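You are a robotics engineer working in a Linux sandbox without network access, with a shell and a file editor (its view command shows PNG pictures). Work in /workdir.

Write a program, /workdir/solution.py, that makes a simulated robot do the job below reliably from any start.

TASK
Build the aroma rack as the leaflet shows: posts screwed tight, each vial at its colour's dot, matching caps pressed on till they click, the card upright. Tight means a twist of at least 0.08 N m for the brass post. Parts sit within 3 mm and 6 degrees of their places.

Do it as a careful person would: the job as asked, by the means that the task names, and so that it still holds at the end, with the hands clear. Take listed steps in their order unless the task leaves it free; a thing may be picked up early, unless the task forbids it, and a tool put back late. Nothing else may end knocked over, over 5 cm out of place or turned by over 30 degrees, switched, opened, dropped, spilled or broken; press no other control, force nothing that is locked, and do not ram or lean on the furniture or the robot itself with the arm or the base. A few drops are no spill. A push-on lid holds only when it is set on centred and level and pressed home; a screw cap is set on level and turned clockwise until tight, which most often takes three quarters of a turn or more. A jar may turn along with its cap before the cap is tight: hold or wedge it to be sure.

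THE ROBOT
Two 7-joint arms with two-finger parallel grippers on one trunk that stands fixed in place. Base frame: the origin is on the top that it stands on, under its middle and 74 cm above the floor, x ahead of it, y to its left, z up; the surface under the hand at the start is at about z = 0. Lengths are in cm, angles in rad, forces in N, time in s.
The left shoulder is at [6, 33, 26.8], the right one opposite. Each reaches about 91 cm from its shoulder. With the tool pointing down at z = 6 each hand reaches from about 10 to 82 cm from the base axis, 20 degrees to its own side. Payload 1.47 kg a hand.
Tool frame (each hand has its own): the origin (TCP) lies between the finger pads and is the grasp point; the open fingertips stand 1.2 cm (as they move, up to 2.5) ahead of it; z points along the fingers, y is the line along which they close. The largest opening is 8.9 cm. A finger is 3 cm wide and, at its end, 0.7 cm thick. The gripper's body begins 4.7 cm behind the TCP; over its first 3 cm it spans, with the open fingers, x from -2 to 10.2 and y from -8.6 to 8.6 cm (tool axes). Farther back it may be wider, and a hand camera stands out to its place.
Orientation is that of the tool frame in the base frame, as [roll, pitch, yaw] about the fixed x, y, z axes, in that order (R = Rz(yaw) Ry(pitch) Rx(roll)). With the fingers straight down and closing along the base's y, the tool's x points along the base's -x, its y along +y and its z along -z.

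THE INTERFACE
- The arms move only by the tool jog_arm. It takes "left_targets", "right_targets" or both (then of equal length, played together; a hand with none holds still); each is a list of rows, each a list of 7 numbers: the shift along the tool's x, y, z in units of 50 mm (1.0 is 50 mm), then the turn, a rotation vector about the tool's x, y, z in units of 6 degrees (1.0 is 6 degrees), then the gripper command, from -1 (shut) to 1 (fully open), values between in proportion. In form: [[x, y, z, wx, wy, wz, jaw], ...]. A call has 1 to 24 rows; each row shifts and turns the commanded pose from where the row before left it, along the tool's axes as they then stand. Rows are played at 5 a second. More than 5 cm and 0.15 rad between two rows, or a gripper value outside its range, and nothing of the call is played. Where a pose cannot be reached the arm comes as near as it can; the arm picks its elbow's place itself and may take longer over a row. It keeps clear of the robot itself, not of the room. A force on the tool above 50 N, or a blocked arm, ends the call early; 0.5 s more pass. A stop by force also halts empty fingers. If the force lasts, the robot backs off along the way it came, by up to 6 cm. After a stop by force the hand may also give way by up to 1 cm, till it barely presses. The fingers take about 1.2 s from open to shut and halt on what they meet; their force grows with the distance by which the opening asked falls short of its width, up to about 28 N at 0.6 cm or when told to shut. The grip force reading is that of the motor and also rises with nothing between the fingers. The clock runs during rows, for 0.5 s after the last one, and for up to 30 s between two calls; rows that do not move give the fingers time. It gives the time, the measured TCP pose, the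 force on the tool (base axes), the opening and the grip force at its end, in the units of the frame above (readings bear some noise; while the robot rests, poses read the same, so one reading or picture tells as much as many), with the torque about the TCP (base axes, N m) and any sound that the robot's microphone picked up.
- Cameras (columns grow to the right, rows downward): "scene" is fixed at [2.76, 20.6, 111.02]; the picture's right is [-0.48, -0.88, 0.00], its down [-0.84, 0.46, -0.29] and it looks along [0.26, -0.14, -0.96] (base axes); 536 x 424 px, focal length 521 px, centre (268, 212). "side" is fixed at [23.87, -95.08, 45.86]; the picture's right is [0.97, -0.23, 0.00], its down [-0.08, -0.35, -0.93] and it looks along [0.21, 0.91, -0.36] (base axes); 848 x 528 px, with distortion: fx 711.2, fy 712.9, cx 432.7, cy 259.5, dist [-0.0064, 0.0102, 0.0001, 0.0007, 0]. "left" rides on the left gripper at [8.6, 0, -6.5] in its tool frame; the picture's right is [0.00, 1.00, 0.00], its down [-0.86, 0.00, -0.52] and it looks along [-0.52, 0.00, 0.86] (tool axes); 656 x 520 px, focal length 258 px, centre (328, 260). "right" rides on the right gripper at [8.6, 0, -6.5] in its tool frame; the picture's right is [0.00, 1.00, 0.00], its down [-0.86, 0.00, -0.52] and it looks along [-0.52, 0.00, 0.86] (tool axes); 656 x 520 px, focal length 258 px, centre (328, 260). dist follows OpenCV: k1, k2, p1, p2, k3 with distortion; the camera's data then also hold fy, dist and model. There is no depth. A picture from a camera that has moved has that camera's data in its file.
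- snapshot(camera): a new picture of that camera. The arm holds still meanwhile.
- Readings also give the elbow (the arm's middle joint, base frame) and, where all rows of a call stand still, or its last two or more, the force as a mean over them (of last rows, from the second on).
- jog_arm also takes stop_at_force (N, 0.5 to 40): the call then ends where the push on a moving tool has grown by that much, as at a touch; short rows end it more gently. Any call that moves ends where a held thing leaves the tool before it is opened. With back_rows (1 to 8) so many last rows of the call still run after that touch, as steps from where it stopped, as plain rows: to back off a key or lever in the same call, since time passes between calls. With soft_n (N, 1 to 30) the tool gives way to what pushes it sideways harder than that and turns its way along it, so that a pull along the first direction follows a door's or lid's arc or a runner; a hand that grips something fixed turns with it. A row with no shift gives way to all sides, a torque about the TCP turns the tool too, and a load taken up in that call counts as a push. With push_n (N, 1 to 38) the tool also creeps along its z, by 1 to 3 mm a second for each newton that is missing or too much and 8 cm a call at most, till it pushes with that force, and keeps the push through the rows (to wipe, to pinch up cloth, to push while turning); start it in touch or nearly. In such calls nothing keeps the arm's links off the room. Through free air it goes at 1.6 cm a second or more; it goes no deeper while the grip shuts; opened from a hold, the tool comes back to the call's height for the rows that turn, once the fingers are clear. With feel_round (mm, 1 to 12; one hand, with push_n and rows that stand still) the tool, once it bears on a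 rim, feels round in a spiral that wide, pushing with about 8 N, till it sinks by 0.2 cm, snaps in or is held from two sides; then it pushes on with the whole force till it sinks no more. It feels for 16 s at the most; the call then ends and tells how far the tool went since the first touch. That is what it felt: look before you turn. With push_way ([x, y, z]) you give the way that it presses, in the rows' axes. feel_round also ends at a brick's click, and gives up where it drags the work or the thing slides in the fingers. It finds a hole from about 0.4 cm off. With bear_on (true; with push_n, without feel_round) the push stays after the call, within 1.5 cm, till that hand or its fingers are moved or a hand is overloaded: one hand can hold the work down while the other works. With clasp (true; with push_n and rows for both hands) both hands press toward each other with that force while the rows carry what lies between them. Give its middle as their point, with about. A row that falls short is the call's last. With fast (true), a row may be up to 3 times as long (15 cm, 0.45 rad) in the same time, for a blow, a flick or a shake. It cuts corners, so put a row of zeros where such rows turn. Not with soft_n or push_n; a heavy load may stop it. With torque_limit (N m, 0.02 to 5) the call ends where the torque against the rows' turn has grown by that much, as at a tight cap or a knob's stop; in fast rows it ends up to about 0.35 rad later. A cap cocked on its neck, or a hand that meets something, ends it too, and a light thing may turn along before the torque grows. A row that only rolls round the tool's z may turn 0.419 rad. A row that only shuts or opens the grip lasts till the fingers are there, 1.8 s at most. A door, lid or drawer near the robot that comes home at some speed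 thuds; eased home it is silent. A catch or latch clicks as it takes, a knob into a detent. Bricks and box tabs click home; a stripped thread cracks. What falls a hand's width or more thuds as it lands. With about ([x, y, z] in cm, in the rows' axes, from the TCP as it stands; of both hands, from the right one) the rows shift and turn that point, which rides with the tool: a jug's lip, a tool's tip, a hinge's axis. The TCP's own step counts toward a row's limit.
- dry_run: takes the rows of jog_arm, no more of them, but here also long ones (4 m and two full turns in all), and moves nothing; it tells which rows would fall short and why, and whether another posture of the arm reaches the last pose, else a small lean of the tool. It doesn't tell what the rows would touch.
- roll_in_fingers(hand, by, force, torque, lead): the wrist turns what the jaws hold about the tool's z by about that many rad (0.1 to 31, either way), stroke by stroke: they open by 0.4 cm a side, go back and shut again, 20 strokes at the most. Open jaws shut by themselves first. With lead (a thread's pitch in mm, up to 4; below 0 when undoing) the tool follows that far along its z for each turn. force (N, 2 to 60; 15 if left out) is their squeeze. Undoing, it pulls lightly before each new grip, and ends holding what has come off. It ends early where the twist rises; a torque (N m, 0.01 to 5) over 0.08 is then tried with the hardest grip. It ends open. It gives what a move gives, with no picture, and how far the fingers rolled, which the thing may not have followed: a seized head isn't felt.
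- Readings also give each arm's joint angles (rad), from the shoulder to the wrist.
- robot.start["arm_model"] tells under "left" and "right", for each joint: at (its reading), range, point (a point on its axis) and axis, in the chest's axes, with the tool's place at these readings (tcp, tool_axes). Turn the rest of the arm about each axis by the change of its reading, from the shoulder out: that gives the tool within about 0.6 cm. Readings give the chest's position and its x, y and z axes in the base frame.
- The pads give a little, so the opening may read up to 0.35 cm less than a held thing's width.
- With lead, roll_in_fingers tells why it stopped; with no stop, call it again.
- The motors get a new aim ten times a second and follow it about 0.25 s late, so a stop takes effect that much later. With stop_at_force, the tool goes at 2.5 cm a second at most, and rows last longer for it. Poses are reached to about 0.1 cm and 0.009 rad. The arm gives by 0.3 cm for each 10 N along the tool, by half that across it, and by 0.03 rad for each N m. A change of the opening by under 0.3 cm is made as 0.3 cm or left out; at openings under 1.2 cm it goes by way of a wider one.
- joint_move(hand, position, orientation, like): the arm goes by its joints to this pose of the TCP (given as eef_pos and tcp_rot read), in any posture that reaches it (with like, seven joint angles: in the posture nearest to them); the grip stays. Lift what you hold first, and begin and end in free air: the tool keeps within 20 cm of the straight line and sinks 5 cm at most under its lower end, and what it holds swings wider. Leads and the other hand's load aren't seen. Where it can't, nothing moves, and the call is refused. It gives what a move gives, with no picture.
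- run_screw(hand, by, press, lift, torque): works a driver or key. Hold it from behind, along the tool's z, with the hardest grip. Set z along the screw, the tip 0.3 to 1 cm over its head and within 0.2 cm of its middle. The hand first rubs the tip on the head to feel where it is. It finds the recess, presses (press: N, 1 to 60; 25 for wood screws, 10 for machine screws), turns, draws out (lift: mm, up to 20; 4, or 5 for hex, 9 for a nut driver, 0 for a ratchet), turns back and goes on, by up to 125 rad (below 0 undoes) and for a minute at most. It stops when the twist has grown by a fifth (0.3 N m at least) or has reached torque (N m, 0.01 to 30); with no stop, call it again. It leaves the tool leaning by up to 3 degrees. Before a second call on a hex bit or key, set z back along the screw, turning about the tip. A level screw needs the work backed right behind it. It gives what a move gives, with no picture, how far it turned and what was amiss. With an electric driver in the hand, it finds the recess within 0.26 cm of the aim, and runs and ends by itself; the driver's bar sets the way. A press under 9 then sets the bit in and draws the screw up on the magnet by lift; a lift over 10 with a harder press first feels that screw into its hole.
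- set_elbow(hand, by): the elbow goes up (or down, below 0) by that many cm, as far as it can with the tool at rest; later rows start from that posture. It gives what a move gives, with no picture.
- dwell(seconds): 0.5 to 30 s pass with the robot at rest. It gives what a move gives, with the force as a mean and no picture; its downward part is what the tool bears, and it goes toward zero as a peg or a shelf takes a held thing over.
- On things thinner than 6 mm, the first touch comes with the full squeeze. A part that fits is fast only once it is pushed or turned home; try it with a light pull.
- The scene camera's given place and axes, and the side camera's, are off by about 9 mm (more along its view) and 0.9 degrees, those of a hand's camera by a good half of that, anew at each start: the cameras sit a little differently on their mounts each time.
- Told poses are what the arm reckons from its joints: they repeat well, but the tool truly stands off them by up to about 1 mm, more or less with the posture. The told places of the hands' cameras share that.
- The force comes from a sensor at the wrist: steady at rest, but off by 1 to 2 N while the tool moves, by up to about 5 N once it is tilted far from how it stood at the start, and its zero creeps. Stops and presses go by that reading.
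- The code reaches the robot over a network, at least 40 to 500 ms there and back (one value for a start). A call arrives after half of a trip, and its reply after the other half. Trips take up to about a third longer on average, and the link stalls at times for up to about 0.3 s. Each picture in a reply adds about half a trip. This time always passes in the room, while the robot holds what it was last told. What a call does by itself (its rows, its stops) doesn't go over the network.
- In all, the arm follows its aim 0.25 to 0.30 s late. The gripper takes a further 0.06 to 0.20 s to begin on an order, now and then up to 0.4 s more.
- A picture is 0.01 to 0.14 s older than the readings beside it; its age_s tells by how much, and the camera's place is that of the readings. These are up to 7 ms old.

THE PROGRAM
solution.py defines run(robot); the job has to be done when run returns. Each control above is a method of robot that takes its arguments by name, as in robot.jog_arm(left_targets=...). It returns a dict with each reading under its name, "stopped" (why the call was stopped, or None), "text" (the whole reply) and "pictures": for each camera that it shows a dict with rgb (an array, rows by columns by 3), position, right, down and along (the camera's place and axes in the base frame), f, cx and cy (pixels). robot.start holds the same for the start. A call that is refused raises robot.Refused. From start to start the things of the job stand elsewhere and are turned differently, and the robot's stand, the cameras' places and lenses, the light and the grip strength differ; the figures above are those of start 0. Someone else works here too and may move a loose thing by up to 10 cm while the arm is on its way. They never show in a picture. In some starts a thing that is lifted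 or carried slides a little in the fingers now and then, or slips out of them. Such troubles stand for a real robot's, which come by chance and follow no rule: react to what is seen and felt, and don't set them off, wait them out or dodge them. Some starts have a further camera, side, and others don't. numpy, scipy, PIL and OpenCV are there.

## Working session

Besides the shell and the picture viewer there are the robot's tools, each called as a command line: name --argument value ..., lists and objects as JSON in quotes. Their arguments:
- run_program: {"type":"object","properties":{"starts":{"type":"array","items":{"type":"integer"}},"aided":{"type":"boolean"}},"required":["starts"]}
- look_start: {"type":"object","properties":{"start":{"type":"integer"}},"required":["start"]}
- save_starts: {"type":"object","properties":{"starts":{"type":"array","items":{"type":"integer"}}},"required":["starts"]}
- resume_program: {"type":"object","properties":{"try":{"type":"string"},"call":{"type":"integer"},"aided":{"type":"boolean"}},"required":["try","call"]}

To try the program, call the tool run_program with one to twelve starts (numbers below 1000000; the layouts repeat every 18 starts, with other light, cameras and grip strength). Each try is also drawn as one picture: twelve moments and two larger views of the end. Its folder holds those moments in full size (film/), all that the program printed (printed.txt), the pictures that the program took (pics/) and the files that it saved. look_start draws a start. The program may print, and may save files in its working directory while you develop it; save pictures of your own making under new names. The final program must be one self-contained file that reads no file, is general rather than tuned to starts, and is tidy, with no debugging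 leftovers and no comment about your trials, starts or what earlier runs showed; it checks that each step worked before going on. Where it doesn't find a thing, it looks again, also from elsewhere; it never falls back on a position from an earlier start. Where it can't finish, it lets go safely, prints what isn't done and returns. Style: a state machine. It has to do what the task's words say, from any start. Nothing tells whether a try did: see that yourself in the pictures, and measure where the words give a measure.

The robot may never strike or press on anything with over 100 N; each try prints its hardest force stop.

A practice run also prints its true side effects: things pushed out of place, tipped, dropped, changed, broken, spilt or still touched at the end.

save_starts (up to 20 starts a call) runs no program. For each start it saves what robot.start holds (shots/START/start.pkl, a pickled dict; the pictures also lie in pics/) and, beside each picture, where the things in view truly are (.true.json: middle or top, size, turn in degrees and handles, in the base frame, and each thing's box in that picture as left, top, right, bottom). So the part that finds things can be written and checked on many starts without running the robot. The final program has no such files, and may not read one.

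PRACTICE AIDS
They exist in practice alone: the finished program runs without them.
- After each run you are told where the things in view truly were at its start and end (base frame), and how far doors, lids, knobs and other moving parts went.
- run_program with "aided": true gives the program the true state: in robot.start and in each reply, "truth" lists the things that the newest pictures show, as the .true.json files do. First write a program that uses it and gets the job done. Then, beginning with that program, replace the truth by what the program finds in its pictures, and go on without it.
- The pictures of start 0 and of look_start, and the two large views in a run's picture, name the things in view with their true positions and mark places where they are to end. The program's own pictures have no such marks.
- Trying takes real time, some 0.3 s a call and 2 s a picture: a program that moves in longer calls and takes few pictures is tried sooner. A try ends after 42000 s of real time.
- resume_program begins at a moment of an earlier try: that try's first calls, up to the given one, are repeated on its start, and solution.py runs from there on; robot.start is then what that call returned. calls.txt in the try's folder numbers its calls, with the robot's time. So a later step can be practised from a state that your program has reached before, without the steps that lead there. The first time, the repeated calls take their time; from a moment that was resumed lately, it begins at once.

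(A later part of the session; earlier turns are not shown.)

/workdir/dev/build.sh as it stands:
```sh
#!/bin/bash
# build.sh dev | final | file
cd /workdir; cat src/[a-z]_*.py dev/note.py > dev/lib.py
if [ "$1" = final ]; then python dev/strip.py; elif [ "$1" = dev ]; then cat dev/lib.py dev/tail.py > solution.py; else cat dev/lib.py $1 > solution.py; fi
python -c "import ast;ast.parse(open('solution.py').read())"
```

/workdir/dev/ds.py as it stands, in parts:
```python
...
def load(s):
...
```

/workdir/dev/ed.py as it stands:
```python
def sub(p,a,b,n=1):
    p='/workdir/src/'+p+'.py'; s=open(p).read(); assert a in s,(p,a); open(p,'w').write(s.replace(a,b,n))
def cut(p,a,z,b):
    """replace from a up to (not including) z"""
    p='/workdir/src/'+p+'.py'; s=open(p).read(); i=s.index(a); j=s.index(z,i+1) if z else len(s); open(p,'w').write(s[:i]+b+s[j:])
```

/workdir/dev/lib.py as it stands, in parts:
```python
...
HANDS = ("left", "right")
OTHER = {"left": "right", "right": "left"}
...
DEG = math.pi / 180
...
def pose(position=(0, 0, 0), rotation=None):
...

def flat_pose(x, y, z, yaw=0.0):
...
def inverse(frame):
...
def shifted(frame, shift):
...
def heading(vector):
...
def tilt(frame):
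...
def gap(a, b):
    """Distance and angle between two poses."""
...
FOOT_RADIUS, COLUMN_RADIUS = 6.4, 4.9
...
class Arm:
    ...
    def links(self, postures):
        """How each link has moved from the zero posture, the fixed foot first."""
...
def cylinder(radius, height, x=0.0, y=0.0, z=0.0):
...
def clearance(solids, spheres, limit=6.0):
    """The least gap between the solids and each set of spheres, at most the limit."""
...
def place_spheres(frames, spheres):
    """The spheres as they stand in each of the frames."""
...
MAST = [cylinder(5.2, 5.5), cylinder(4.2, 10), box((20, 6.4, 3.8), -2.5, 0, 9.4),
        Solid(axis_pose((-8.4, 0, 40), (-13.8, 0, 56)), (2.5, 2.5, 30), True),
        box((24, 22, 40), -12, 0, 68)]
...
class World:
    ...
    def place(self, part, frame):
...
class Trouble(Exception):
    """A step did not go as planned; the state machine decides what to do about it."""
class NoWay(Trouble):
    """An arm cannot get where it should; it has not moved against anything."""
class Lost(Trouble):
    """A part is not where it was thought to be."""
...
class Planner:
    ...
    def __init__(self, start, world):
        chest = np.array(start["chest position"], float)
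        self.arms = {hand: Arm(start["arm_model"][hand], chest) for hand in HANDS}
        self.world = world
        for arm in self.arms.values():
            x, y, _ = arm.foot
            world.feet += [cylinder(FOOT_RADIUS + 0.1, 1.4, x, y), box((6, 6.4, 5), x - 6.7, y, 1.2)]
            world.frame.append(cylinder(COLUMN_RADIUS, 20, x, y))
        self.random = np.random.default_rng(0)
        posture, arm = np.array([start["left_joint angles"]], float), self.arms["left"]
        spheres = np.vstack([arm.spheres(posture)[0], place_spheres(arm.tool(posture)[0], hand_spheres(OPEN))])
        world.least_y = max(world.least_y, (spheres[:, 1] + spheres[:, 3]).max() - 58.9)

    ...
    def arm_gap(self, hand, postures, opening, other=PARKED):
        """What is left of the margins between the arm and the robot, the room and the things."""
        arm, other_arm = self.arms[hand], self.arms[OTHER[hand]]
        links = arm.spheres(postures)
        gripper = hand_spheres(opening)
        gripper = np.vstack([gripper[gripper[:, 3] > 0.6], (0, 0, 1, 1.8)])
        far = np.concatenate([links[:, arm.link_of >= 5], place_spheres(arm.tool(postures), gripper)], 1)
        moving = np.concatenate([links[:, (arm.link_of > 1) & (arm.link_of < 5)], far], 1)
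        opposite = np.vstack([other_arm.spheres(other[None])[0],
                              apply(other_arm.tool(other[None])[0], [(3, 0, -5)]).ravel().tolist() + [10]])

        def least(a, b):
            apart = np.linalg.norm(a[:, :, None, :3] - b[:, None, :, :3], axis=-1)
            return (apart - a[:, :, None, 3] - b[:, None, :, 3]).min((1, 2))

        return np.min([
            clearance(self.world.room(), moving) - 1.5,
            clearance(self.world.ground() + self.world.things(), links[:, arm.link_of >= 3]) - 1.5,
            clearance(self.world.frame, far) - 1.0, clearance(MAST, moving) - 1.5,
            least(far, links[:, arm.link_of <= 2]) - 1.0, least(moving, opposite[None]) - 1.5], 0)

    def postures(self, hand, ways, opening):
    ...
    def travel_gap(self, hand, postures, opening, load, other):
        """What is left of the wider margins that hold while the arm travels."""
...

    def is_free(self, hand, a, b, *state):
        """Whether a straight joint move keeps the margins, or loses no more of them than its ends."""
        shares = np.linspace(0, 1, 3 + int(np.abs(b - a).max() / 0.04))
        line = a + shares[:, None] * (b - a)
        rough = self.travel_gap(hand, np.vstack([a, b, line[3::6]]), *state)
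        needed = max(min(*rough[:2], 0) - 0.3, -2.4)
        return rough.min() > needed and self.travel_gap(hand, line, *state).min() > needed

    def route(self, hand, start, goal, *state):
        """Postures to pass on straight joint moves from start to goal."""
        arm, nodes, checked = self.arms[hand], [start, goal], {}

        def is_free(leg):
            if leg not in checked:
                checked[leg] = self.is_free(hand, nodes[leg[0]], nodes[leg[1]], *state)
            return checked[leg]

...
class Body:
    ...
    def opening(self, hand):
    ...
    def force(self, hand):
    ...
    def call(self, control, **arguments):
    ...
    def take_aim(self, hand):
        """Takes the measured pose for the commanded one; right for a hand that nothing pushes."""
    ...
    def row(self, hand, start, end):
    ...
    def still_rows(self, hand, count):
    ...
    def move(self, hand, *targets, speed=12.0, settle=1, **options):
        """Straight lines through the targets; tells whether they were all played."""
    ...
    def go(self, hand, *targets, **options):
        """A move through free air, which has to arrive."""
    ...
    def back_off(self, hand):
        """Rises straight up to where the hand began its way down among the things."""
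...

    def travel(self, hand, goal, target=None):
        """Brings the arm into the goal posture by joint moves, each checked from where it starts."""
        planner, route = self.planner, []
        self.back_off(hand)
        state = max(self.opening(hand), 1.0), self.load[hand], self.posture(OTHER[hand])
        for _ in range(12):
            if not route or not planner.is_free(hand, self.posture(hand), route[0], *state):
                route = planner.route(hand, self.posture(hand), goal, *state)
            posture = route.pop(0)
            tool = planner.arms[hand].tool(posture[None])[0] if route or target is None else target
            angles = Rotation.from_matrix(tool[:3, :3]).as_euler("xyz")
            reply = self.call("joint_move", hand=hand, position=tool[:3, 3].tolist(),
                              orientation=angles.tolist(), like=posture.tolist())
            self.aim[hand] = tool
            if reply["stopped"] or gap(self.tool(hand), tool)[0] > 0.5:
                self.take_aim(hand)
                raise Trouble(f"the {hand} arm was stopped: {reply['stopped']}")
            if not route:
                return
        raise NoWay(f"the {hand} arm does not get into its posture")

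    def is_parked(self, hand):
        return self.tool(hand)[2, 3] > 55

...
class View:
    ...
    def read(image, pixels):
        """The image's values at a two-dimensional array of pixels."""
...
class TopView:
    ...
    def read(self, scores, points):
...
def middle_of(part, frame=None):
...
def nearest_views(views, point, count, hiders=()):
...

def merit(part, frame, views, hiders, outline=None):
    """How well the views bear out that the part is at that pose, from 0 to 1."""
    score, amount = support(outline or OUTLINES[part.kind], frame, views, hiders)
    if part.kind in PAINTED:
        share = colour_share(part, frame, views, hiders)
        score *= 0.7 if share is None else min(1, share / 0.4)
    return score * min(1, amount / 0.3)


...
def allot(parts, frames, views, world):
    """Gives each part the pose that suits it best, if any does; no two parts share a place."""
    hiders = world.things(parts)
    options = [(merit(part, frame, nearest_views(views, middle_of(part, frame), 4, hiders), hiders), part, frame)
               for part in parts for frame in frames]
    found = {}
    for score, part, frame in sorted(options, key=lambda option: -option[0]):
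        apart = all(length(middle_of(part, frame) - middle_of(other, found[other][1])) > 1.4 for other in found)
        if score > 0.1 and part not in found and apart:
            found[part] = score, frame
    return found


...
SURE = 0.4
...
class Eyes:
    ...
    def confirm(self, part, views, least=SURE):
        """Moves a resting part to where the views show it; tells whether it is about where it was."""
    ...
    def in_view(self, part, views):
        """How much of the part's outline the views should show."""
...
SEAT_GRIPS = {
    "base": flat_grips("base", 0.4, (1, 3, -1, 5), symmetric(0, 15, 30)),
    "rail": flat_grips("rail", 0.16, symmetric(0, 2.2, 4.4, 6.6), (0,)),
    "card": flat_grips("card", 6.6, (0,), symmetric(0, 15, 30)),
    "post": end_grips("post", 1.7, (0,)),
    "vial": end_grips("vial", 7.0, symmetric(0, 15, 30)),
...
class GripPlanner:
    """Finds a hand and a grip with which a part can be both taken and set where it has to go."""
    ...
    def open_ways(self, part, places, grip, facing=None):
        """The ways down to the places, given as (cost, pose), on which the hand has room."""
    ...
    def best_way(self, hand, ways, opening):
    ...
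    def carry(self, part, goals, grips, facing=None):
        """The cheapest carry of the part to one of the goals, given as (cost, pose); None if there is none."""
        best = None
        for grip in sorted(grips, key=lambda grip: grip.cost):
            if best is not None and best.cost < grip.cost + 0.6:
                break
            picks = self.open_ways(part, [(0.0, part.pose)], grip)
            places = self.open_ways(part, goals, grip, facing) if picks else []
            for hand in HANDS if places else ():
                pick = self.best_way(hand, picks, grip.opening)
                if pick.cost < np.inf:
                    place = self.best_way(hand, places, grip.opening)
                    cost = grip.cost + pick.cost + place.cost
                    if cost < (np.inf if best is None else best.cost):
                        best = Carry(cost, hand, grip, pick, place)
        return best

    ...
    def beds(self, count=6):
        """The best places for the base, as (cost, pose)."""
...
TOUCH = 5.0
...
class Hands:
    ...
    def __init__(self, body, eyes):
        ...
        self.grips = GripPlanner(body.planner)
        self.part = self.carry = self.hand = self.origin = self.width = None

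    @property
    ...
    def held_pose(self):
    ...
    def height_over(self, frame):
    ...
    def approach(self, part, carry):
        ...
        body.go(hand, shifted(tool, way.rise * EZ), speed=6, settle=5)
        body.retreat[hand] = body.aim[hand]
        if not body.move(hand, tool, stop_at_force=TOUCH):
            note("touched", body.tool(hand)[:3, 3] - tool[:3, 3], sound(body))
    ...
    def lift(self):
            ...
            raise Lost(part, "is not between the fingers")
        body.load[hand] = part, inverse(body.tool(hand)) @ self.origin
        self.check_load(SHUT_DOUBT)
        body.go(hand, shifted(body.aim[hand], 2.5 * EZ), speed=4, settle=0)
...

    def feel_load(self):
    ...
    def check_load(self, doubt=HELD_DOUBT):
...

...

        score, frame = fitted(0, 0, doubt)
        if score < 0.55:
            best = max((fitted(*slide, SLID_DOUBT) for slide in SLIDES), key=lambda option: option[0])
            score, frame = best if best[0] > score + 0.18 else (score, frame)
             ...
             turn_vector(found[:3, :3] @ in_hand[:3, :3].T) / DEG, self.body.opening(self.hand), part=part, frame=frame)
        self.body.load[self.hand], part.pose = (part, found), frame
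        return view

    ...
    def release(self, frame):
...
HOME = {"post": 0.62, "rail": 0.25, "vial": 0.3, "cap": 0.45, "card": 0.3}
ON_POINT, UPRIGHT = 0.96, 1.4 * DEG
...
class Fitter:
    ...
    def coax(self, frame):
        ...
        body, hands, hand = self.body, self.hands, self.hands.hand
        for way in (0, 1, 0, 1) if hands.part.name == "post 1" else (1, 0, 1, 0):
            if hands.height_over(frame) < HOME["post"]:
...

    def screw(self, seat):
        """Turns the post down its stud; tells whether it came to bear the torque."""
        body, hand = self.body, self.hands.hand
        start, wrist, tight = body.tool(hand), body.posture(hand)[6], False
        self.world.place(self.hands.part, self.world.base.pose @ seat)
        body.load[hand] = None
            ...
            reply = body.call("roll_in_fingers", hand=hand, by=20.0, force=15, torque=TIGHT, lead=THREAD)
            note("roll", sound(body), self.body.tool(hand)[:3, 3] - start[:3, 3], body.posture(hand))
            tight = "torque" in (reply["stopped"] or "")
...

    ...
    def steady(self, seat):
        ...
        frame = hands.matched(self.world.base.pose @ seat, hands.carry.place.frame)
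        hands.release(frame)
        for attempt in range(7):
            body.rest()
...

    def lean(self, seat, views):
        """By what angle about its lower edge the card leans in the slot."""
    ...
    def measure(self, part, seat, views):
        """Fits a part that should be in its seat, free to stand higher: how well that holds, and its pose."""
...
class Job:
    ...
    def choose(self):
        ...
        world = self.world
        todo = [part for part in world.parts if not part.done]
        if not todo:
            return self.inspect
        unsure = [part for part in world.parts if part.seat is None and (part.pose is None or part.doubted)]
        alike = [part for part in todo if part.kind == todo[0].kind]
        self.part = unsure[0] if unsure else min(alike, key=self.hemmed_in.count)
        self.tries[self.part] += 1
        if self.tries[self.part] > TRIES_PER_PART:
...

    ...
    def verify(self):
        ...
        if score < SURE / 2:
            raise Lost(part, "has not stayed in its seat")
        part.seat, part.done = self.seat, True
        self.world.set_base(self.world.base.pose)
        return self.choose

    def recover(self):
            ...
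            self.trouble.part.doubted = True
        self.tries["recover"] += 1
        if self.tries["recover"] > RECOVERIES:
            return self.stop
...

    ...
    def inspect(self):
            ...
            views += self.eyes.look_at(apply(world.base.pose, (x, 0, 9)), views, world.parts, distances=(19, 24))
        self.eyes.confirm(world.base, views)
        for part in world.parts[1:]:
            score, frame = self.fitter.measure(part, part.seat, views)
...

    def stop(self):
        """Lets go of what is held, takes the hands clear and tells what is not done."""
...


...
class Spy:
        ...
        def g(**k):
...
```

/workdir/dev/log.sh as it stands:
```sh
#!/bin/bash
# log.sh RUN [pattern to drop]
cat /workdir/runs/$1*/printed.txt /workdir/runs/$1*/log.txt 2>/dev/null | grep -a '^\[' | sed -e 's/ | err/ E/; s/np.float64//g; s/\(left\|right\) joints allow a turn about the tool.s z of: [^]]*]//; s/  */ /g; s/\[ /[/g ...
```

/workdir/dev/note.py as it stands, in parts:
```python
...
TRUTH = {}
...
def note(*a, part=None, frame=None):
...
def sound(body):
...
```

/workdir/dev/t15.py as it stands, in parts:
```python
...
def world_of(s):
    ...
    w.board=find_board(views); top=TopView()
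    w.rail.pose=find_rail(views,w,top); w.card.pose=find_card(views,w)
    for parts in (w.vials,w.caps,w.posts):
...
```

```bash
cd /workdir/dev; python - <<'E'
from ed import *
sub('d_plan','''        far = np.concatenate([links[:, arm.link_of >= 5], place_spheres(arm.tool(postures), gripper)], 1)
''','''        wrist, gripper = links[:, arm.link_of >= 5], place_spheres(arm.tool(postures), gripper)
        far = np.concatenate([wrist, gripper], 1)
''')
sub('d_plan','''            clearance(self.world.frame, far) - 1.0, clearance(MAST, moving) - 1.5,
            least(far, links[:, arm.link_of <= 2]) - 1.0, least(moving, opposite[None]) - 1.5], 0)
''','''            clearance(self.world.frame, wrist) - 3.9, clearance(self.world.frame, gripper) - 2.6,
            clearance(MAST, moving) - 2.5, least(far, links[:, arm.link_of <= 2]) - 2.6,
            least(moving, opposite[None]) - 3.2], 0)
''')
cut('d_plan','    def is_free(self, hand, a, b','    def route','''    def is_free(self, hand, a, b, *state):
        """Whether a straight joint move keeps the margins that its ends have, or leads out of a tight spot."""
        shares = np.linspace(0, 1, 3 + int(np.abs(b - a).max() / 0.04))
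        line = a + shares[:, None] * (b - a)
        needed = max(min(*self.travel_gap(hand, np.array([a, b]), *state), 0) - 0.3, -2.4)
        for postures in (line[::6], line):
            gaps = self.travel_gap(hand, postures, *state)
            if (gaps < np.minimum(needed, np.maximum.accumulate(gaps) - 0.05)).any():
                return False
        return True

''')
cut('e_body','    def travel(self','    def is_parked','''    def swing(self, hand, posture, target=None, halvings=2):
        """One joint move; where the robot refuses it, it is tried in two halves."""
        tool = self.planner.arms[hand].tool(posture[None])[0] if target is None else target
        angles = Rotation.from_matrix(tool[:3, :3]).as_euler("xyz")
        try:
            reply = self.call("joint_move", hand=hand, position=tool[:3, 3].tolist(),
                              orientation=angles.tolist(), like=posture.tolist())
        except NoWay:
            if not halvings:
                raise
            self.swing(hand, (self.posture(hand) + posture) / 2, None, halvings - 1)
            return self.swing(hand, posture, target, halvings - 1)
        self.aim[hand] = tool
        if reply["stopped"] or gap(self.tool(hand), tool)[0] > 0.5:
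            self.take_aim(hand)
            raise Trouble(f"the {hand} arm was stopped: {reply['stopped']}")

    def travel(self, hand, goal, target=None):
        """Brings the arm into the goal posture by joint moves, each checked from where it starts."""
        planner, route = self.planner, []
        self.back_off(hand)
        state = max(self.opening(hand), 1.0), self.load[hand], self.posture(OTHER[hand])
        for _ in range(12):
            if not route or not planner.is_free(hand, self.posture(hand), route[0], *state):
                route = planner.route(hand, self.posture(hand), goal, *state)
            posture = route.pop(0)
            self.swing(hand, posture, None if route else target)
            if not route:
                return
        raise NoWay(f"the {hand} arm does not get into its posture")

''')
sub('g_find','''def merit(part, frame, views, hiders, outline=None):
    """How well the views bear out that the part is at that pose, from 0 to 1."""
''','''def merit(part, frame, views, hiders, outline=None, by_colour=False):
    """How well the views bear out that the part is at that pose, from 0 to 1.

    Glare or shade may hide a colour, so clear edges count without it, unless parts are told apart by colour.
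    """
''')
sub('g_find','''        score *= 0.7 if share is None else min(1, share / 0.4)
''','''        score *= min(1, max(0.7 if share is None else share / 0.4, 0 if by_colour else (score - 0.4) / 0.25))
''')
sub('g_find','''    options = [(merit(part, frame, nearest_views(views, middle_of(part, frame), 4, hiders), hiders), part, frame)
               for part in parts for frame in frames]''','''    options = [(merit(part, frame, nearest_views(views, middle_of(part, frame), 4, hiders), hiders, by_colour=True),
                part, frame) for part in parts for frame in frames]''')
sub('j_hands','''        if score < 0.55:
''','''        if score < min(0.55, self.score - 0.1):
''')
sub('j_hands','''        self.body.load[self.hand], part.pose = (part, found), frame
''','''        self.body.load[self.hand], part.pose, self.score = (part, found), frame, score
''')
sub('j_hands','''self.origin = self.width = None
''','''self.origin = self.width = self.score = None
''')
sub('j_hands','''        body.load[hand] = part, inverse(body.tool(hand)) @ self.origin
''','''        body.load[hand], self.score = (part, inverse(body.tool(hand)) @ self.origin), 0.0
''')
sub('j_hands','''        body.retreat[hand] = body.aim[hand]
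        body.move(hand, shifted(body.aim[hand], -self.held_pose()''','''        if body.retreat[hand] is None:
            body.retreat[hand] = body.aim[hand]
        body.move(hand, shifted(body.aim[hand], -self.held_pose()''')
E
grep -n "avoid" ../src/*.py; cd ..; dev/build.sh dev; cd dev; sed -i 's/except Trouble as t: o+=.NONE.; seat=w.free_seats(p)\[0\]; break/except Trouble as t: c=None\n            if c is None: o+="NONE"; seat=w.free_seats(p)[0]; break/' t24.py; (python t24.py 0 1 2 3 4 5 6 7 8 > /tmp/a.txt & python t24.py 9 10 11 12 13 14 15 16 17 > /tmp/b.txt; wait); cat /tmp/a.txt /tmp/b.txt
```

```text
../src/i_grip.py:101:        self.planner, self.world, self.avoid = planner, planner.world, []
../src/i_grip.py:115:        for failed in self.avoid:
../src/j_hands.py:50:        self.grips.avoid.append(way.tool)
../src/j_hands.py:90:        self.grips.avoid.pop()
0 base l1.2 pp:r2.0>r0.8>r0.5 pp:l0.7 rr:l0.6 rv:l0.6 yv:l0.8 gv:l0.5 pv:l1.3 bv:l0.5 rc:l0.8 yc:l0.8 gc:r0.8 pc:l0.8 bc:l0.8 cc:l0.9 5 s
1 THE BASE CANNOT BE GRIPPED pp:r1.5>l0.9>l0.5 pp:r2.1>l0.9>r0.8 rr:r1.4 rv:r0.8 yv:r0.9 gv:r0.6 pv:r1.8 bv:l1.1 rc:l0.8 yc:l0.9 gc:l0.8 pc:l1.1 bc:l1.3>l1.1 cc:l1.4 8 s
2 base - pp:l1.2>r0.8>r0.5 pp:r2.3>r0.5 rr:l0.6 rv:r0.5 yv:l1.2 gv:l0.5 pv:r1.3 bv:l0.6 rc:l0.9 yc:l0.8 gc:l1.7 pc:r0.8 bc:l0.8 cc:r0.6 5 s
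3 base r2.8 pp:l2.4>r0.5 pp:r4.2>r0.5 rr:l0.6 rv:r0.5 yv:l1.2 gv:l0.5 pv:r1.4 bv:l0.6 rc:l0.9 yc:l0.8 gc:l0.8 pc:l0.8 bc:l1.3>r0.8 cc:r0.6 19 s
4 base r3.4 pp:l2.2>l1.1>r0.5 pp:r1.1>l0.6 rr:l0.6 rv:r0.5 yv:r0.5 gv:l0.5 pv:r0.5 bv:l0.5 rc:r1.3 yc:l0.8 gc:r0.9 pc:r0.8 bc:l0.8 cc:r0.8 9 s
5 base - pp:l1.7>l0.8>r0.5 pp:r0.6>l0.7>l0.6 rr:r0.6 rv:r0.5 yv:r0.6 gv:l0.6 pv:r0.8 bv:l0.6 rc:r1.6 yc:l0.8 gc:r0.8 pc:r0.8 bc:l1.4>r0.8 cc:r1.2 12 s
9 base r1.5 pp:l0.9>r0.5 pp:r1.5>l0.9>r0.5 rr:l0.8 rv:r0.5 yv:l1.2 gv:l0.5 pv:r1.3 bv:l0.6 rc:l0.8 yc:l0.8 gc:l0.8 pc:r0.8 bc:l1.3>r0.8 cc:r0.6 6 s
10 base l1.7 pp:l1.5>l0.9>r0.5 pp:r2.2>l0.9>l0.5 rr:r0.6 rv:r0.5 yv:l1.2 gv:l0.5 pv:r1.3 bv:l0.6 rc:l0.8 yc:l0.8 gc:r0.8 pc:l0.8 bc:l1.4>l0.8 cc:r0.6 8 s
11 base r3.1 pp:l1.2>l0.5 pp:r1.9>r0.5 rr:r1.1 rv:l0.5 yv:r0.5 gv:l0.5 pv:r0.5 bv:l0.5 rc:l0.8 yc:l0.8 gc:r0.8 pc:r0.8 bc:l0.8 cc:r0.6 8 s
12 base - pp:r0.5>l0.9>r0.5 pp:r3.4>l0.6 rr:NONE rv:r0.5 yv:r0.6 gv:r0.6 pv:r1.1 bv:l0.6 rc:r1.7 yc:l0.8 gc:r0.8 pc:r0.8 bc:l1.6>r0.8 cc:r1.2 9 s
13 THE BASE CANNOT BE GRIPPED pp:l1.0>l0.5 pp:r4.1>r0.8>r0.9 rr:r2.0 rv:l0.5 yv:r0.7 gv:l1.1 pv:r1.7 bv:l1.1 rc:l0.8 yc:r0.8 gc:r1.3 pc:r1.9 bc:r2.8 cc:l1.5 9 s
14 base - pp:l2.2>r0.9>r0.5 pp:r3.0>l0.9>r0.6 rr:r0.6 rv:r0.5 yv:r1.0 gv:r0.6 pv:r1.5 bv:r0.6 rc:l0.9 yc:l0.8 gc:r0.8 pc:r0.8 bc:l1.4 cc:r0.7 11 s
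15 base r1.1 pp:r0.7>r0.5 pp:r0.7>r0.6 rr:r0.5 rv:l0.5 yv:l0.7 gv:l0.5 pv:l1.2 bv:l0.5 rc:l0.8 yc:r0.8 gc:l0.8 pc:l0.8 bc:l0.8 cc:r0.9 3 sTraceback (most recent call last):
  File "/workdir/dev/t24.py", line 23, in <module>
    for s in map(int,sys.argv[1:]): plan_all(s)
                                    ~~~~~~~~^^^
  File "/workdir/dev/t24.py", line 20, in plan_all
    p.seat=seat; p.pose=w.base.pose@seat; out.append(o)
                        ~~~~~~~~~~~^~~~~
ValueError: matmul: Input operand 1 does not have enough dimensions (has 0, gufunc core with signature (n?,k),(k,m?)->(n?,m?) requires 1)
Traceback (most recent call last):
  File "/workdir/dev/t24.py", line 23, in <module>
    for s in map(int,sys.argv[1:]): plan_all(s)
                                    ~~~~~~~~^^^
  File "/workdir/dev/t24.py", line 20, in plan_all
    p.seat=seat; p.pose=w.base.pose@seat; out.append(o)
                        ~~~~~~~~~~~^~~~~
ValueError: matmul: Input operand 1 does not have enough dimensions (has 0, gufunc core with signature (n?,k),(k,m?)->(n?,m?) requires 1)
```

```bash
cd /workdir/dev; sed -i 's/        p.seat=seat; p.pose/        if seat is None: o+="LOOP"; seat=w.free_seats(p)[0]\n        p.seat=seat; p.pose/' t24.py; (python t24.py 6 7 8 > /tmp/a.txt & python t24.py 16 17 > /tmp/b.txt; wait); cat /tmp/a.txt /tmp/b.txt; python - <<'E'
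from t15 import *
for s in (1,13):
    w,pl=world_of(s); gp=GripPlanner(pl); print(s,w.base.pose[:3,3],heading(w.base.pose[:3,0])/DEG,tilt(w.base.pose)/DEG,w.board[:3,3])
    for grip in sorted(SEAT_GRIPS['base'],key=lambda g:g.cost)[:40]:
        picks=gp.open_ways(w.base,[(0.0,w.base.pose)],grip); pl_=gp.open_ways(w.base,gp.beds(),grip)
        if picks: print(round(grip.cost,1),grip.tool[:3,3],grip.tool[:3,2],len(pl_),[(round(gp.best_way(h,picks,grip.opening).cost,1),round(gp.best_way(h,pl_,grip.opening).cost,1)) for h in HANDS])
E
```

```text
6 THE BASE CANNOT BE GRIPPED pp:l2.0>r0.6 pp:r2.3 rr:r3.7 rv:r0.7 yv:r1.8 gv:l0.5>l0.5>l0.5>l0.5>LOOP pv:r0.8>l0.5>l0.5>l0.5>LOOP bv:r0.5>l0.5>l0.5>l0.5>LOOP rc:r1.6 yc:l2.2 gc:r0.5>l0.5>l0.5>l0.5>LOOP pc:l0.6>l0.5>l0.5>l0.5>LOOP bc:r5.3>l0.5>l0.5>l0.5>LOOP cc:r2.0 34 s
7 base l2.5 pp:r1.9>l1.0>l0.5 pp:l2.9>r0.9>l0.6 rr:l0.6 rv:r0.5 yv:r0.5 gv:r0.5 pv:r0.5 bv:r0.5 rc:r0.9 yc:r0.8 gc:r0.8 pc:r0.8 bc:r2.7>r0.8 cc:r0.9 13 s
8 base r3.8 pp:r3.4>r0.8>l0.5 pp:r2.5>l1.0>r0.6 rr:r0.7 rv:r0.5 yv:l1.2 gv:l0.5 pv:r1.4 bv:l0.6 rc:l0.8 yc:l0.8 gc:l0.8 pc:r0.8 bc:l1.3>l0.8 cc:l1.3 10 s
16 THE BASE CANNOT BE GRIPPED pp:r1.7>l0.9>l1.0 pp:l2.3>r0.7>l0.5>l0.5>LOOP rr:r0.8 rv:l1.3 yv:l1.2 gv:l0.6 pv:r1.6 bv:l1.6 rc:r1.2 yc:r0.8 gc:l0.8 pc:r1.2 bc:l1.3 cc:r0.7 8 s
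17 base l1.9 pp:r2.5>r0.8>r0.5 pp:l2.0>r0.5 rr:r0.6 rv:r0.5 yv:l1.2 gv:r0.5 pv:r1.4 bv:l0.6 rc:l0.8 yc:l0.8 gc:l0.8 pc:l0.8 bc:l1.3>r0.8 cc:r0.6 9 s
1 [15.09  0.37  0.95] 98.38280934790177 0.1459429244621682 [29.3   1.25  0.  ]
1.6 [5.41 0.   2.33] [-0.26  0.   -0.97] 6 [(np.float64(inf), np.float64(0.9)), (np.float64(inf), np.float64(0.7))]
1.6 [ 5.41 -0.    2.33] [-0.26  0.   -0.97] 6 [(np.float64(inf), np.float64(0.9)), (np.float64(inf), np.float64(1.0))]
13 [13.97  0.25  0.09] 91.37866561502045 0.04536229998105552 [35.73 -2.82  0.  ]
1.6 [5.41 0.   2.33] [-0.26  0.   -0.97] 6 [(np.float64(inf), np.float64(1.9)), (np.float64(inf), np.float64(1.7))]
1.6 [ 5.41 -0.    2.33] [-0.26  0.   -0.97] 6 [(np.float64(inf), np.float64(1.9)), (np.float64(inf), np.float64(2.2))]
```

```bash
cd /workdir/dev; python - <<'E'
from ed import *
sub('d_plan','''            clearance(self.world.frame, wrist) - 3.9, clearance(self.world.frame, gripper) - 2.6,
            clearance(MAST, moving) - 2.5, least''','''            clearance(self.columns, wrist) - 3.9, clearance(self.columns, gripper) - 2.6,
            clearance(MAST, moving) - 1.5, least''')
sub('d_plan','''        self.world = world
        for arm''','''        self.world, self.columns = world, []
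        for arm''')
sub('d_plan','''            world.frame.append(cylinder(COLUMN_RADIUS, 20, x, y))
''','''            self.columns.append(cylinder(COLUMN_RADIUS, 20, x, y))
        world.frame += self.columns
''')
E
cd ..; dev/build.sh dev; cd dev; rm ../data/12.world; sed -i 's/find_card(views,w)/find_card(views,w,top)/' t15.py; (python t24.py 0 1 2 3 4 5 6 7 8 > /tmp/a.txt & python t24.py 9 10 11 12 13 14 15 16 17 > /tmp/b.txt; wait); cat /tmp/a.txt /tmp/b.txt | cut -c1-200
```

```text
0 base l1.2 pp:r2.0>r0.8>r0.5 pp:l0.7 rr:l0.6 rv:l0.6 yv:l0.8 gv:l0.5 pv:l1.3 bv:l0.5 rc:l0.8 yc:l0.8 gc:r0.8 pc:l0.8 bc:l0.8 cc:l0.9 5 s
1 base r3.9 pp:r1.5>l0.9>r0.5 pp:r2.0>l1.0>l0.5 rr:r0.6 rv:r0.5 yv:r0.9 gv:r0.5 pv:r1.5 bv:r0.5 rc:l0.8 yc:l0.8 gc:l0.8 pc:l0.8 bc:l1.3>l0.8 cc:r0.9 8 s
2 base - pp:l1.2>r0.8>r0.5 pp:r2.0>r0.5 rr:l0.6 rv:r0.5 yv:l1.2 gv:l0.5 pv:r1.3 bv:l0.6 rc:l0.9 yc:l0.8 gc:l1.7 pc:r0.8 bc:l0.8 cc:r0.6 5 s
3 base r2.4 pp:l2.4>r0.5 pp:r4.2>r0.5 rr:l0.6 rv:r0.5 yv:l1.2 gv:l0.5 pv:r1.4 bv:l0.6 rc:l0.9 yc:l0.8 gc:l0.8 pc:l0.8 bc:l1.3>r0.8 cc:r0.6 17 s
4 base r3.1 pp:l2.2>l1.1>r0.5 pp:r1.1>l0.6 rr:l0.6 rv:r0.5 yv:r0.5 gv:l0.5 pv:r0.5 bv:l0.5 rc:r1.3 yc:l0.8 gc:r0.9 pc:r0.8 bc:l0.8 cc:r0.8 8 s
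5 base - pp:l1.7>l0.8>r0.5 pp:r0.6>l0.7>l0.6 rr:r0.6 rv:r0.5 yv:r0.6 gv:l0.6 pv:r0.8 bv:l0.6 rc:r1.6 yc:l0.8 gc:r0.8 pc:r0.8 bc:l1.4>r0.8 cc:r1.2 10 s
6 base l5.2 pp:l2.0>l0.5 pp:r0.7 rr:l0.7 rv:r0.5 yv:r0.7 gv:l0.5 pv:r1.3 bv:r0.5 rc:r1.6 yc:l0.8 gc:r0.8 pc:l0.8 bc:r5.3>l0.8 cc:r1.0 5 s
7 base l2.3 pp:r1.9>l1.0>l0.5 pp:l2.9>r0.9>l0.6 rr:l0.6 rv:r0.5 yv:r0.5 gv:r0.5 pv:r0.5 bv:r0.5 rc:r0.9 yc:r0.8 gc:r0.8 pc:r0.8 bc:r2.7>r0.8 cc:r0.9 12 s
8 base r3.2 pp:r3.4>r0.8>l0.5 pp:r2.5>l1.0>r0.6 rr:r0.6 rv:r0.5 yv:l1.2 gv:l0.5 pv:r1.4 bv:l0.6 rc:l0.8 yc:l0.8 gc:l0.8 pc:r0.8 bc:l1.3>l0.8 cc:l1.3 9 s
9 base r1.2 pp:l0.9>r0.5 pp:r1.5>l0.9>r0.5 rr:l0.8 rv:r0.5 yv:l1.2 gv:l0.5 pv:r1.3 bv:l0.6 rc:l0.8 yc:l0.8 gc:l0.8 pc:r0.8 bc:l1.3>r0.8 cc:r0.6 5 s
10 base l1.4 pp:l1.5>l0.9>r0.5 pp:r2.2>l0.9>l0.5 rr:r0.6 rv:r0.5 yv:l1.2 gv:l0.5 pv:r1.3 bv:l0.6 rc:l0.8 yc:l0.8 gc:r0.8 pc:l0.8 bc:l1.4>l0.8 cc:r0.6 8 s
11 base r2.4 pp:l1.2>l0.5 pp:r1.9>r0.5 rr:r1.1 rv:l0.5 yv:r0.5 gv:l0.5 pv:r0.5 bv:l0.5 rc:l0.8 yc:l0.8 gc:r0.8 pc:r0.8 bc:l0.8 cc:r0.6 7 sTraceback (most recent call last):
  File "/workdir/dev/t24.py", line 24, in <module>
    for s in map(int,sys.argv[1:]): plan_all(s)
                                    ~~~~~~~~^^^
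  File "/workdir/dev/t24.py", line 5, in plan_all
    w,pl=world_of(s); gp=GripPlanner(pl); w.dots=list(COLOURS); t0=time.time(); out=[]
         ~~~~~~~~^^^
  File "/workdir/dev/t15.py", line 11, in world_of
    w.board=find_board(views); top=TopView()
            ~~~~~~~~~~^^^^^^^
  File "/workdir/dev/lib.py", line 1141, in find_board
    note("board", scores[yaw].max(), np.where(np.abs(top.points[..., 1] - top.points.reshape(-1, 3)[scores[yaw].argmax()][1]) > 3, scores[yaw], 0).max())
    ~~~~^^^^^^^^^^^^^^^^^^^^^^^^^^^^^^^^^^^^^^^^^^^^^^^^^^^^^^^^^^^^^^^^^^^^^^^^^^^^^^^^^^^^^^^^^^^^^^^^^^^^^^^^^^^^^^^^^^^^^^^^^^^^^^^^^^^^^^^^^^^^^^^^^
  File "/workdir/dev/lib.py", line 2348, in note
    s = TRUTH['spy']
        ~~~~~^^^^^^^
KeyError: 'spy'
```

```bash
cd /workdir/dev; python - <<'E'
from ed import *
s=open('note.py').read(); s=s.replace("    s = TRUTH['spy']\n","    s = TRUTH.get('spy')\n    if s is None: return\n"); open('note.py','w').write(s)
sub('i_grip','''        self.planner, self.world, self.avoid = planner, planner.world, []
''','''        self.planner, self.world = planner, planner.world
        self.avoid, self.failures = [], Counter()

    def shun(self, part, carry, way):
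        """Makes a way that has failed, and the hand that tried it, dearer for later plans."""
        self.avoid.append(way.tool)
        self.failures[part, carry.hand] += 1
''')
sub('i_grip','''                    cost = grip.cost + pick.cost + place.cost
''','''                    cost = grip.cost + pick.cost + place.cost + 0.5 * self.failures[part, hand]
''')
sub('j_hands','''        self.grips.avoid.append(way.tool)
''','')
sub('j_hands','''        self.grips.avoid.pop()
''','')
cut('k_fit','        for way in (0, 1, 0, 1)','    def screw','''        wiggle = [body.row(hand, np.eye(4), flat_pose(0, 0, 0, sense * 0.08)) for sense in [1] * 5 + [-1] * 10 + [1] * 5]
        for rows, options in 2 * [(wiggle, dict(push_n=7, soft_n=2)), (body.still_rows(hand, 4), dict(push_n=9, feel_round=2))]:
            if hands.height_over(frame) < HOME["post"]:
                break
            body.call("jog_arm", **{hand + "_targets": rows}, **options)
            body.take_aim(hand)
            hands.feel_load()
            note("coax", list(options), hands.height_over(frame), body.force(hand), sound(body))
        return hands.height_over(frame) < HOME["post"]

''')
sub('k_fit','''        start, wrist, tight = body.tool(hand), body.posture(hand)[6], False
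''','''        wrist, tight = body.posture(hand)[6], False
''')
sub('k_fit','''self.body.tool(hand)[:3, 3] - start[:3, 3], body.posture(hand))''','''self.body.tool(hand)[:3, 3] - body.aim[hand][:3, 3])''')
sub('k_fit','''        hands.release(frame)
        for attempt in range(7):''','''        if not hands.is_holding:
            body.go(hand, frame @ hands.carry.grip.tool, speed=2, stop_at_force=TOUCH)
        hands.release(frame)
        for attempt in range(9):''')
sub('z_job','''            raise Lost(part, "has not stayed in its seat")
''','''            raise Lost(part, "has not stayed in its seat")
        if part.kind == "card" and self.tries[part] < 5 and abs(self.fitter.lean(self.seat, views)) > 2 * UPRIGHT:
            raise Lost(part, "leans in its slot")
''')
sub('z_job','''        self.tries["recover"] += 1
''','''        if self.failed in (self.take, self.revisit):
            self.hands.grips.shun(self.part, self.carry, self.carry.pick)
        elif self.failed in (self.set_down, self.insert) and self.hands.is_holding:
            self.hands.grips.shun(self.part, self.carry, self.carry.place)
        self.tries["recover"] += 1
''')
cut('z_job','        self.eyes.confirm(world.base, views)\n        for part','    def stop','''        if not views or not self.eyes.confirm(world.base, views, SURE / 2):
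            raise Lost(world.base, "is not at its place")
        for part in [world.rail, *world.caps, world.card]:
            score, frame = self.fitter.measure(part, part.seat, views)
            note("inspect", part.name, self.eyes.in_view(part, views), score, frame[:3, 3] - part.pose[:3, 3], part=part, frame=frame)
            if score < SURE / 2 and self.eyes.in_view(part, views) > 0.45:
                part.seat, part.done = None, False
                raise Lost(part, "is no longer in its seat")
        return self.stop

''')
sub('z_job','''        todo = [part for part in world.parts if not part.done]
        if not todo:
            return self.inspect
        unsure = [part for part in world.parts if part.seat is None and (part.pose is None or part.doubted)]
        alike = [part for part in todo if part.kind == todo[0].kind]
        self.part = unsure[0] if unsure else min(alike, key=self.hemmed_in.count)
''','''        todo = [part for part in world.parts if not part.done]
        unsure = [part for part in world.parts if part.seat is None and (part.pose is None or part.doubted)]
        if not todo and not unsure:
            return self.inspect
        alike = [part for part in todo if part.kind == todo[0].kind]
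        self.part = unsure[0] if unsure else min(alike, key=self.hemmed_in.count)
''')
E
cd ..; dev/build.sh dev; cd dev; python t24.py 12 13 14 15 16 17| cut -c1-200; ./log.sh 021_start367 | grep -B4 -A6 'not at its place\|not stayed' | cut -c1-170 | head -70
```

```text
12 base - pp:r2.7>r0.5 pp:r0.5>l1.2>l0.6 rr:r0.6 rv:r0.5 yv:r0.6 gv:r0.6 pv:r1.1 bv:l0.6 rc:r1.7 yc:l0.8 gc:r0.8 pc:r0.8 bc:l1.6>r0.8 cc:r1.2 7 s
13 base r4.8 pp:r1.0>l0.5 pp:r4.0>r2.7>l0.5 rr:r0.6 rv:r0.5 yv:r0.5 gv:l0.5 pv:r0.5 bv:l0.5 rc:l0.8 yc:l0.8 gc:r0.8 pc:r0.8 bc:r1.8 cc:r1.1 6 s
14 base - pp:l2.2>r0.9>r0.5 pp:r3.0>l0.9>r0.6 rr:r0.6 rv:r0.5 yv:r1.0 gv:r0.6 pv:r1.5 bv:r0.6 rc:l0.9 yc:l0.8 gc:r0.8 pc:r0.8 bc:l1.4 cc:r0.7 9 s
15 base r1.1 pp:r0.7>r0.5 pp:r0.7>r0.6 rr:r0.5 rv:l0.5 yv:l0.7 gv:l0.5 pv:l1.2 bv:l0.5 rc:l0.8 yc:r0.8 gc:l0.8 pc:l0.8 bc:l0.8 cc:r0.9 3 s
16 base r3.2 pp:r1.7>r1.3>r0.5 pp:l2.3>r1.0>r0.5 rr:r0.6 rv:l0.6 yv:l0.7 gv:l0.5 pv:l1.2 bv:l0.5 rc:l0.8 yc:l0.8 gc:l0.8 pc:r0.8 bc:l0.8 cc:r0.6 5 s
17 base l1.6 pp:r2.5>r0.8>r0.5 pp:l2.0>r0.5 rr:r0.6 rv:r0.5 yv:l1.2 gv:r0.5 pv:r1.4 bv:l0.6 rc:l0.8 yc:l0.8 gc:l0.8 pc:l0.8 bc:l1.3>r0.8 cc:r0.6 7 s
[410 921s p109] confirm base 0.81 [-0.01 0.01 0. ] E [0.12 -0.02 -0.53] tilt 0 est 0.1
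[410 921s p109] verify 0.74 [0.01 0.04 0.03] E [0.01 -0.07 0.05] tilt 0 est 0.3
[410 921s p109] PLAN yellow vial seat right 0.01 0.00 0.00 12.41 
[413 927s p110] confirm yellow vial 0.00 [-0.03 -0.03 -0. ] E [-0.02 -0.05 -0.03] tilt 0 est 0.1
[413 927s p110] TROUBLE take the yellow vial is not at its place 
[419 934s p112] confirm yellow vial 0.78 [-0.03 0.02 0. ] E [-0.01 -0. -0.02] tilt 0 est 0.1
[419 934s p112] PLAN yellow vial seat right 0.01 0.00 0.00 12.41 
[422 938s p113] confirm yellow vial 0.00 [-0.02 -0.06 -0. ] E [-0.03 -0.06 -0.02] tilt 0 est 0.0
[422 938s p113] TROUBLE take the yellow vial is not at its place 
[428 946s p115] confirm yellow vial 0.74 [0. -0.01 0.01] E [-0.01 -0.01 -0.02] tilt 0 est 0.1
[428 946s p115] PLAN yellow vial seat right 0.01 0.00 0.00 12.41 
[431 950s p116] confirm yellow vial 0.76 [0.03 -0. -0. ] E [0.02 -0.02 -0.02] tilt 0 est 0.1
[434 959s p117] confirm yellow vial 0.75 [-0.02 0. 0. ] E [-0. -0.01 -0.02] tilt 0 est 0.1
[435 961s p117] grip 2.35 27.60 [-0.07 -0.12 -0.16] 
[436 961s p118] in hand 0.70 [-0.07 -0.07 -0. ] [-0.12 0.06 0. ] 2.35 E [-0.03 -0. -0.01] tilt 1 est 0.2 true in hand [0.01 -0.06 4.65]
--
[466 1012s p128] confirm base 0.77 [-0.02 -0.02 0. ] E [0.06 -0.01 -0.52] tilt 0 est 0.2
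[468 1019s p128] lowered ((0.0), (0.0)) [0.03 0.03 0.01] [-0.3 -0.2 0.3] 
[471 1023s p129] confirm base 0.79 [0.03 0. 0. ] E [0.08 -0.01 -0.52] tilt 0 est 0.2
[471 1023s p129] verify 0.11 [0.03 0.02 -0.07] E [-0.01 -0.08 -0.05] tilt 0 est 0.5
[471 1023s p129] TROUBLE verify the green vial has not stayed in its seat 
[477 1032s p131] confirm green vial 0.79 [0.1 0.11 -0. ] E [0. -0.02 0.02] tilt 0 est 0.1
[477 1032s p131] REVISIT green vial 
[482 1041s p132] confirm green vial 0.75 [0.01 -0.07 0. ] E [0.01 -0.09 0.02] tilt 0 est 0.0
[485 1049s p133] confirm green vial 0.75 [0. 0. -0.] E [0.02 -0.08 0.02] tilt 0 est 0.1
[488 1053s p134] confirm base 0.65 [0.04 -0. 0. ] E [0.15 -0.04 -0.52] tilt 0 est 0.2
[488 1053s p134] verify 0.72 [0.01 0.01 0.09] E [0.04 -0.13 0.12] tilt 0 est 0.3
```

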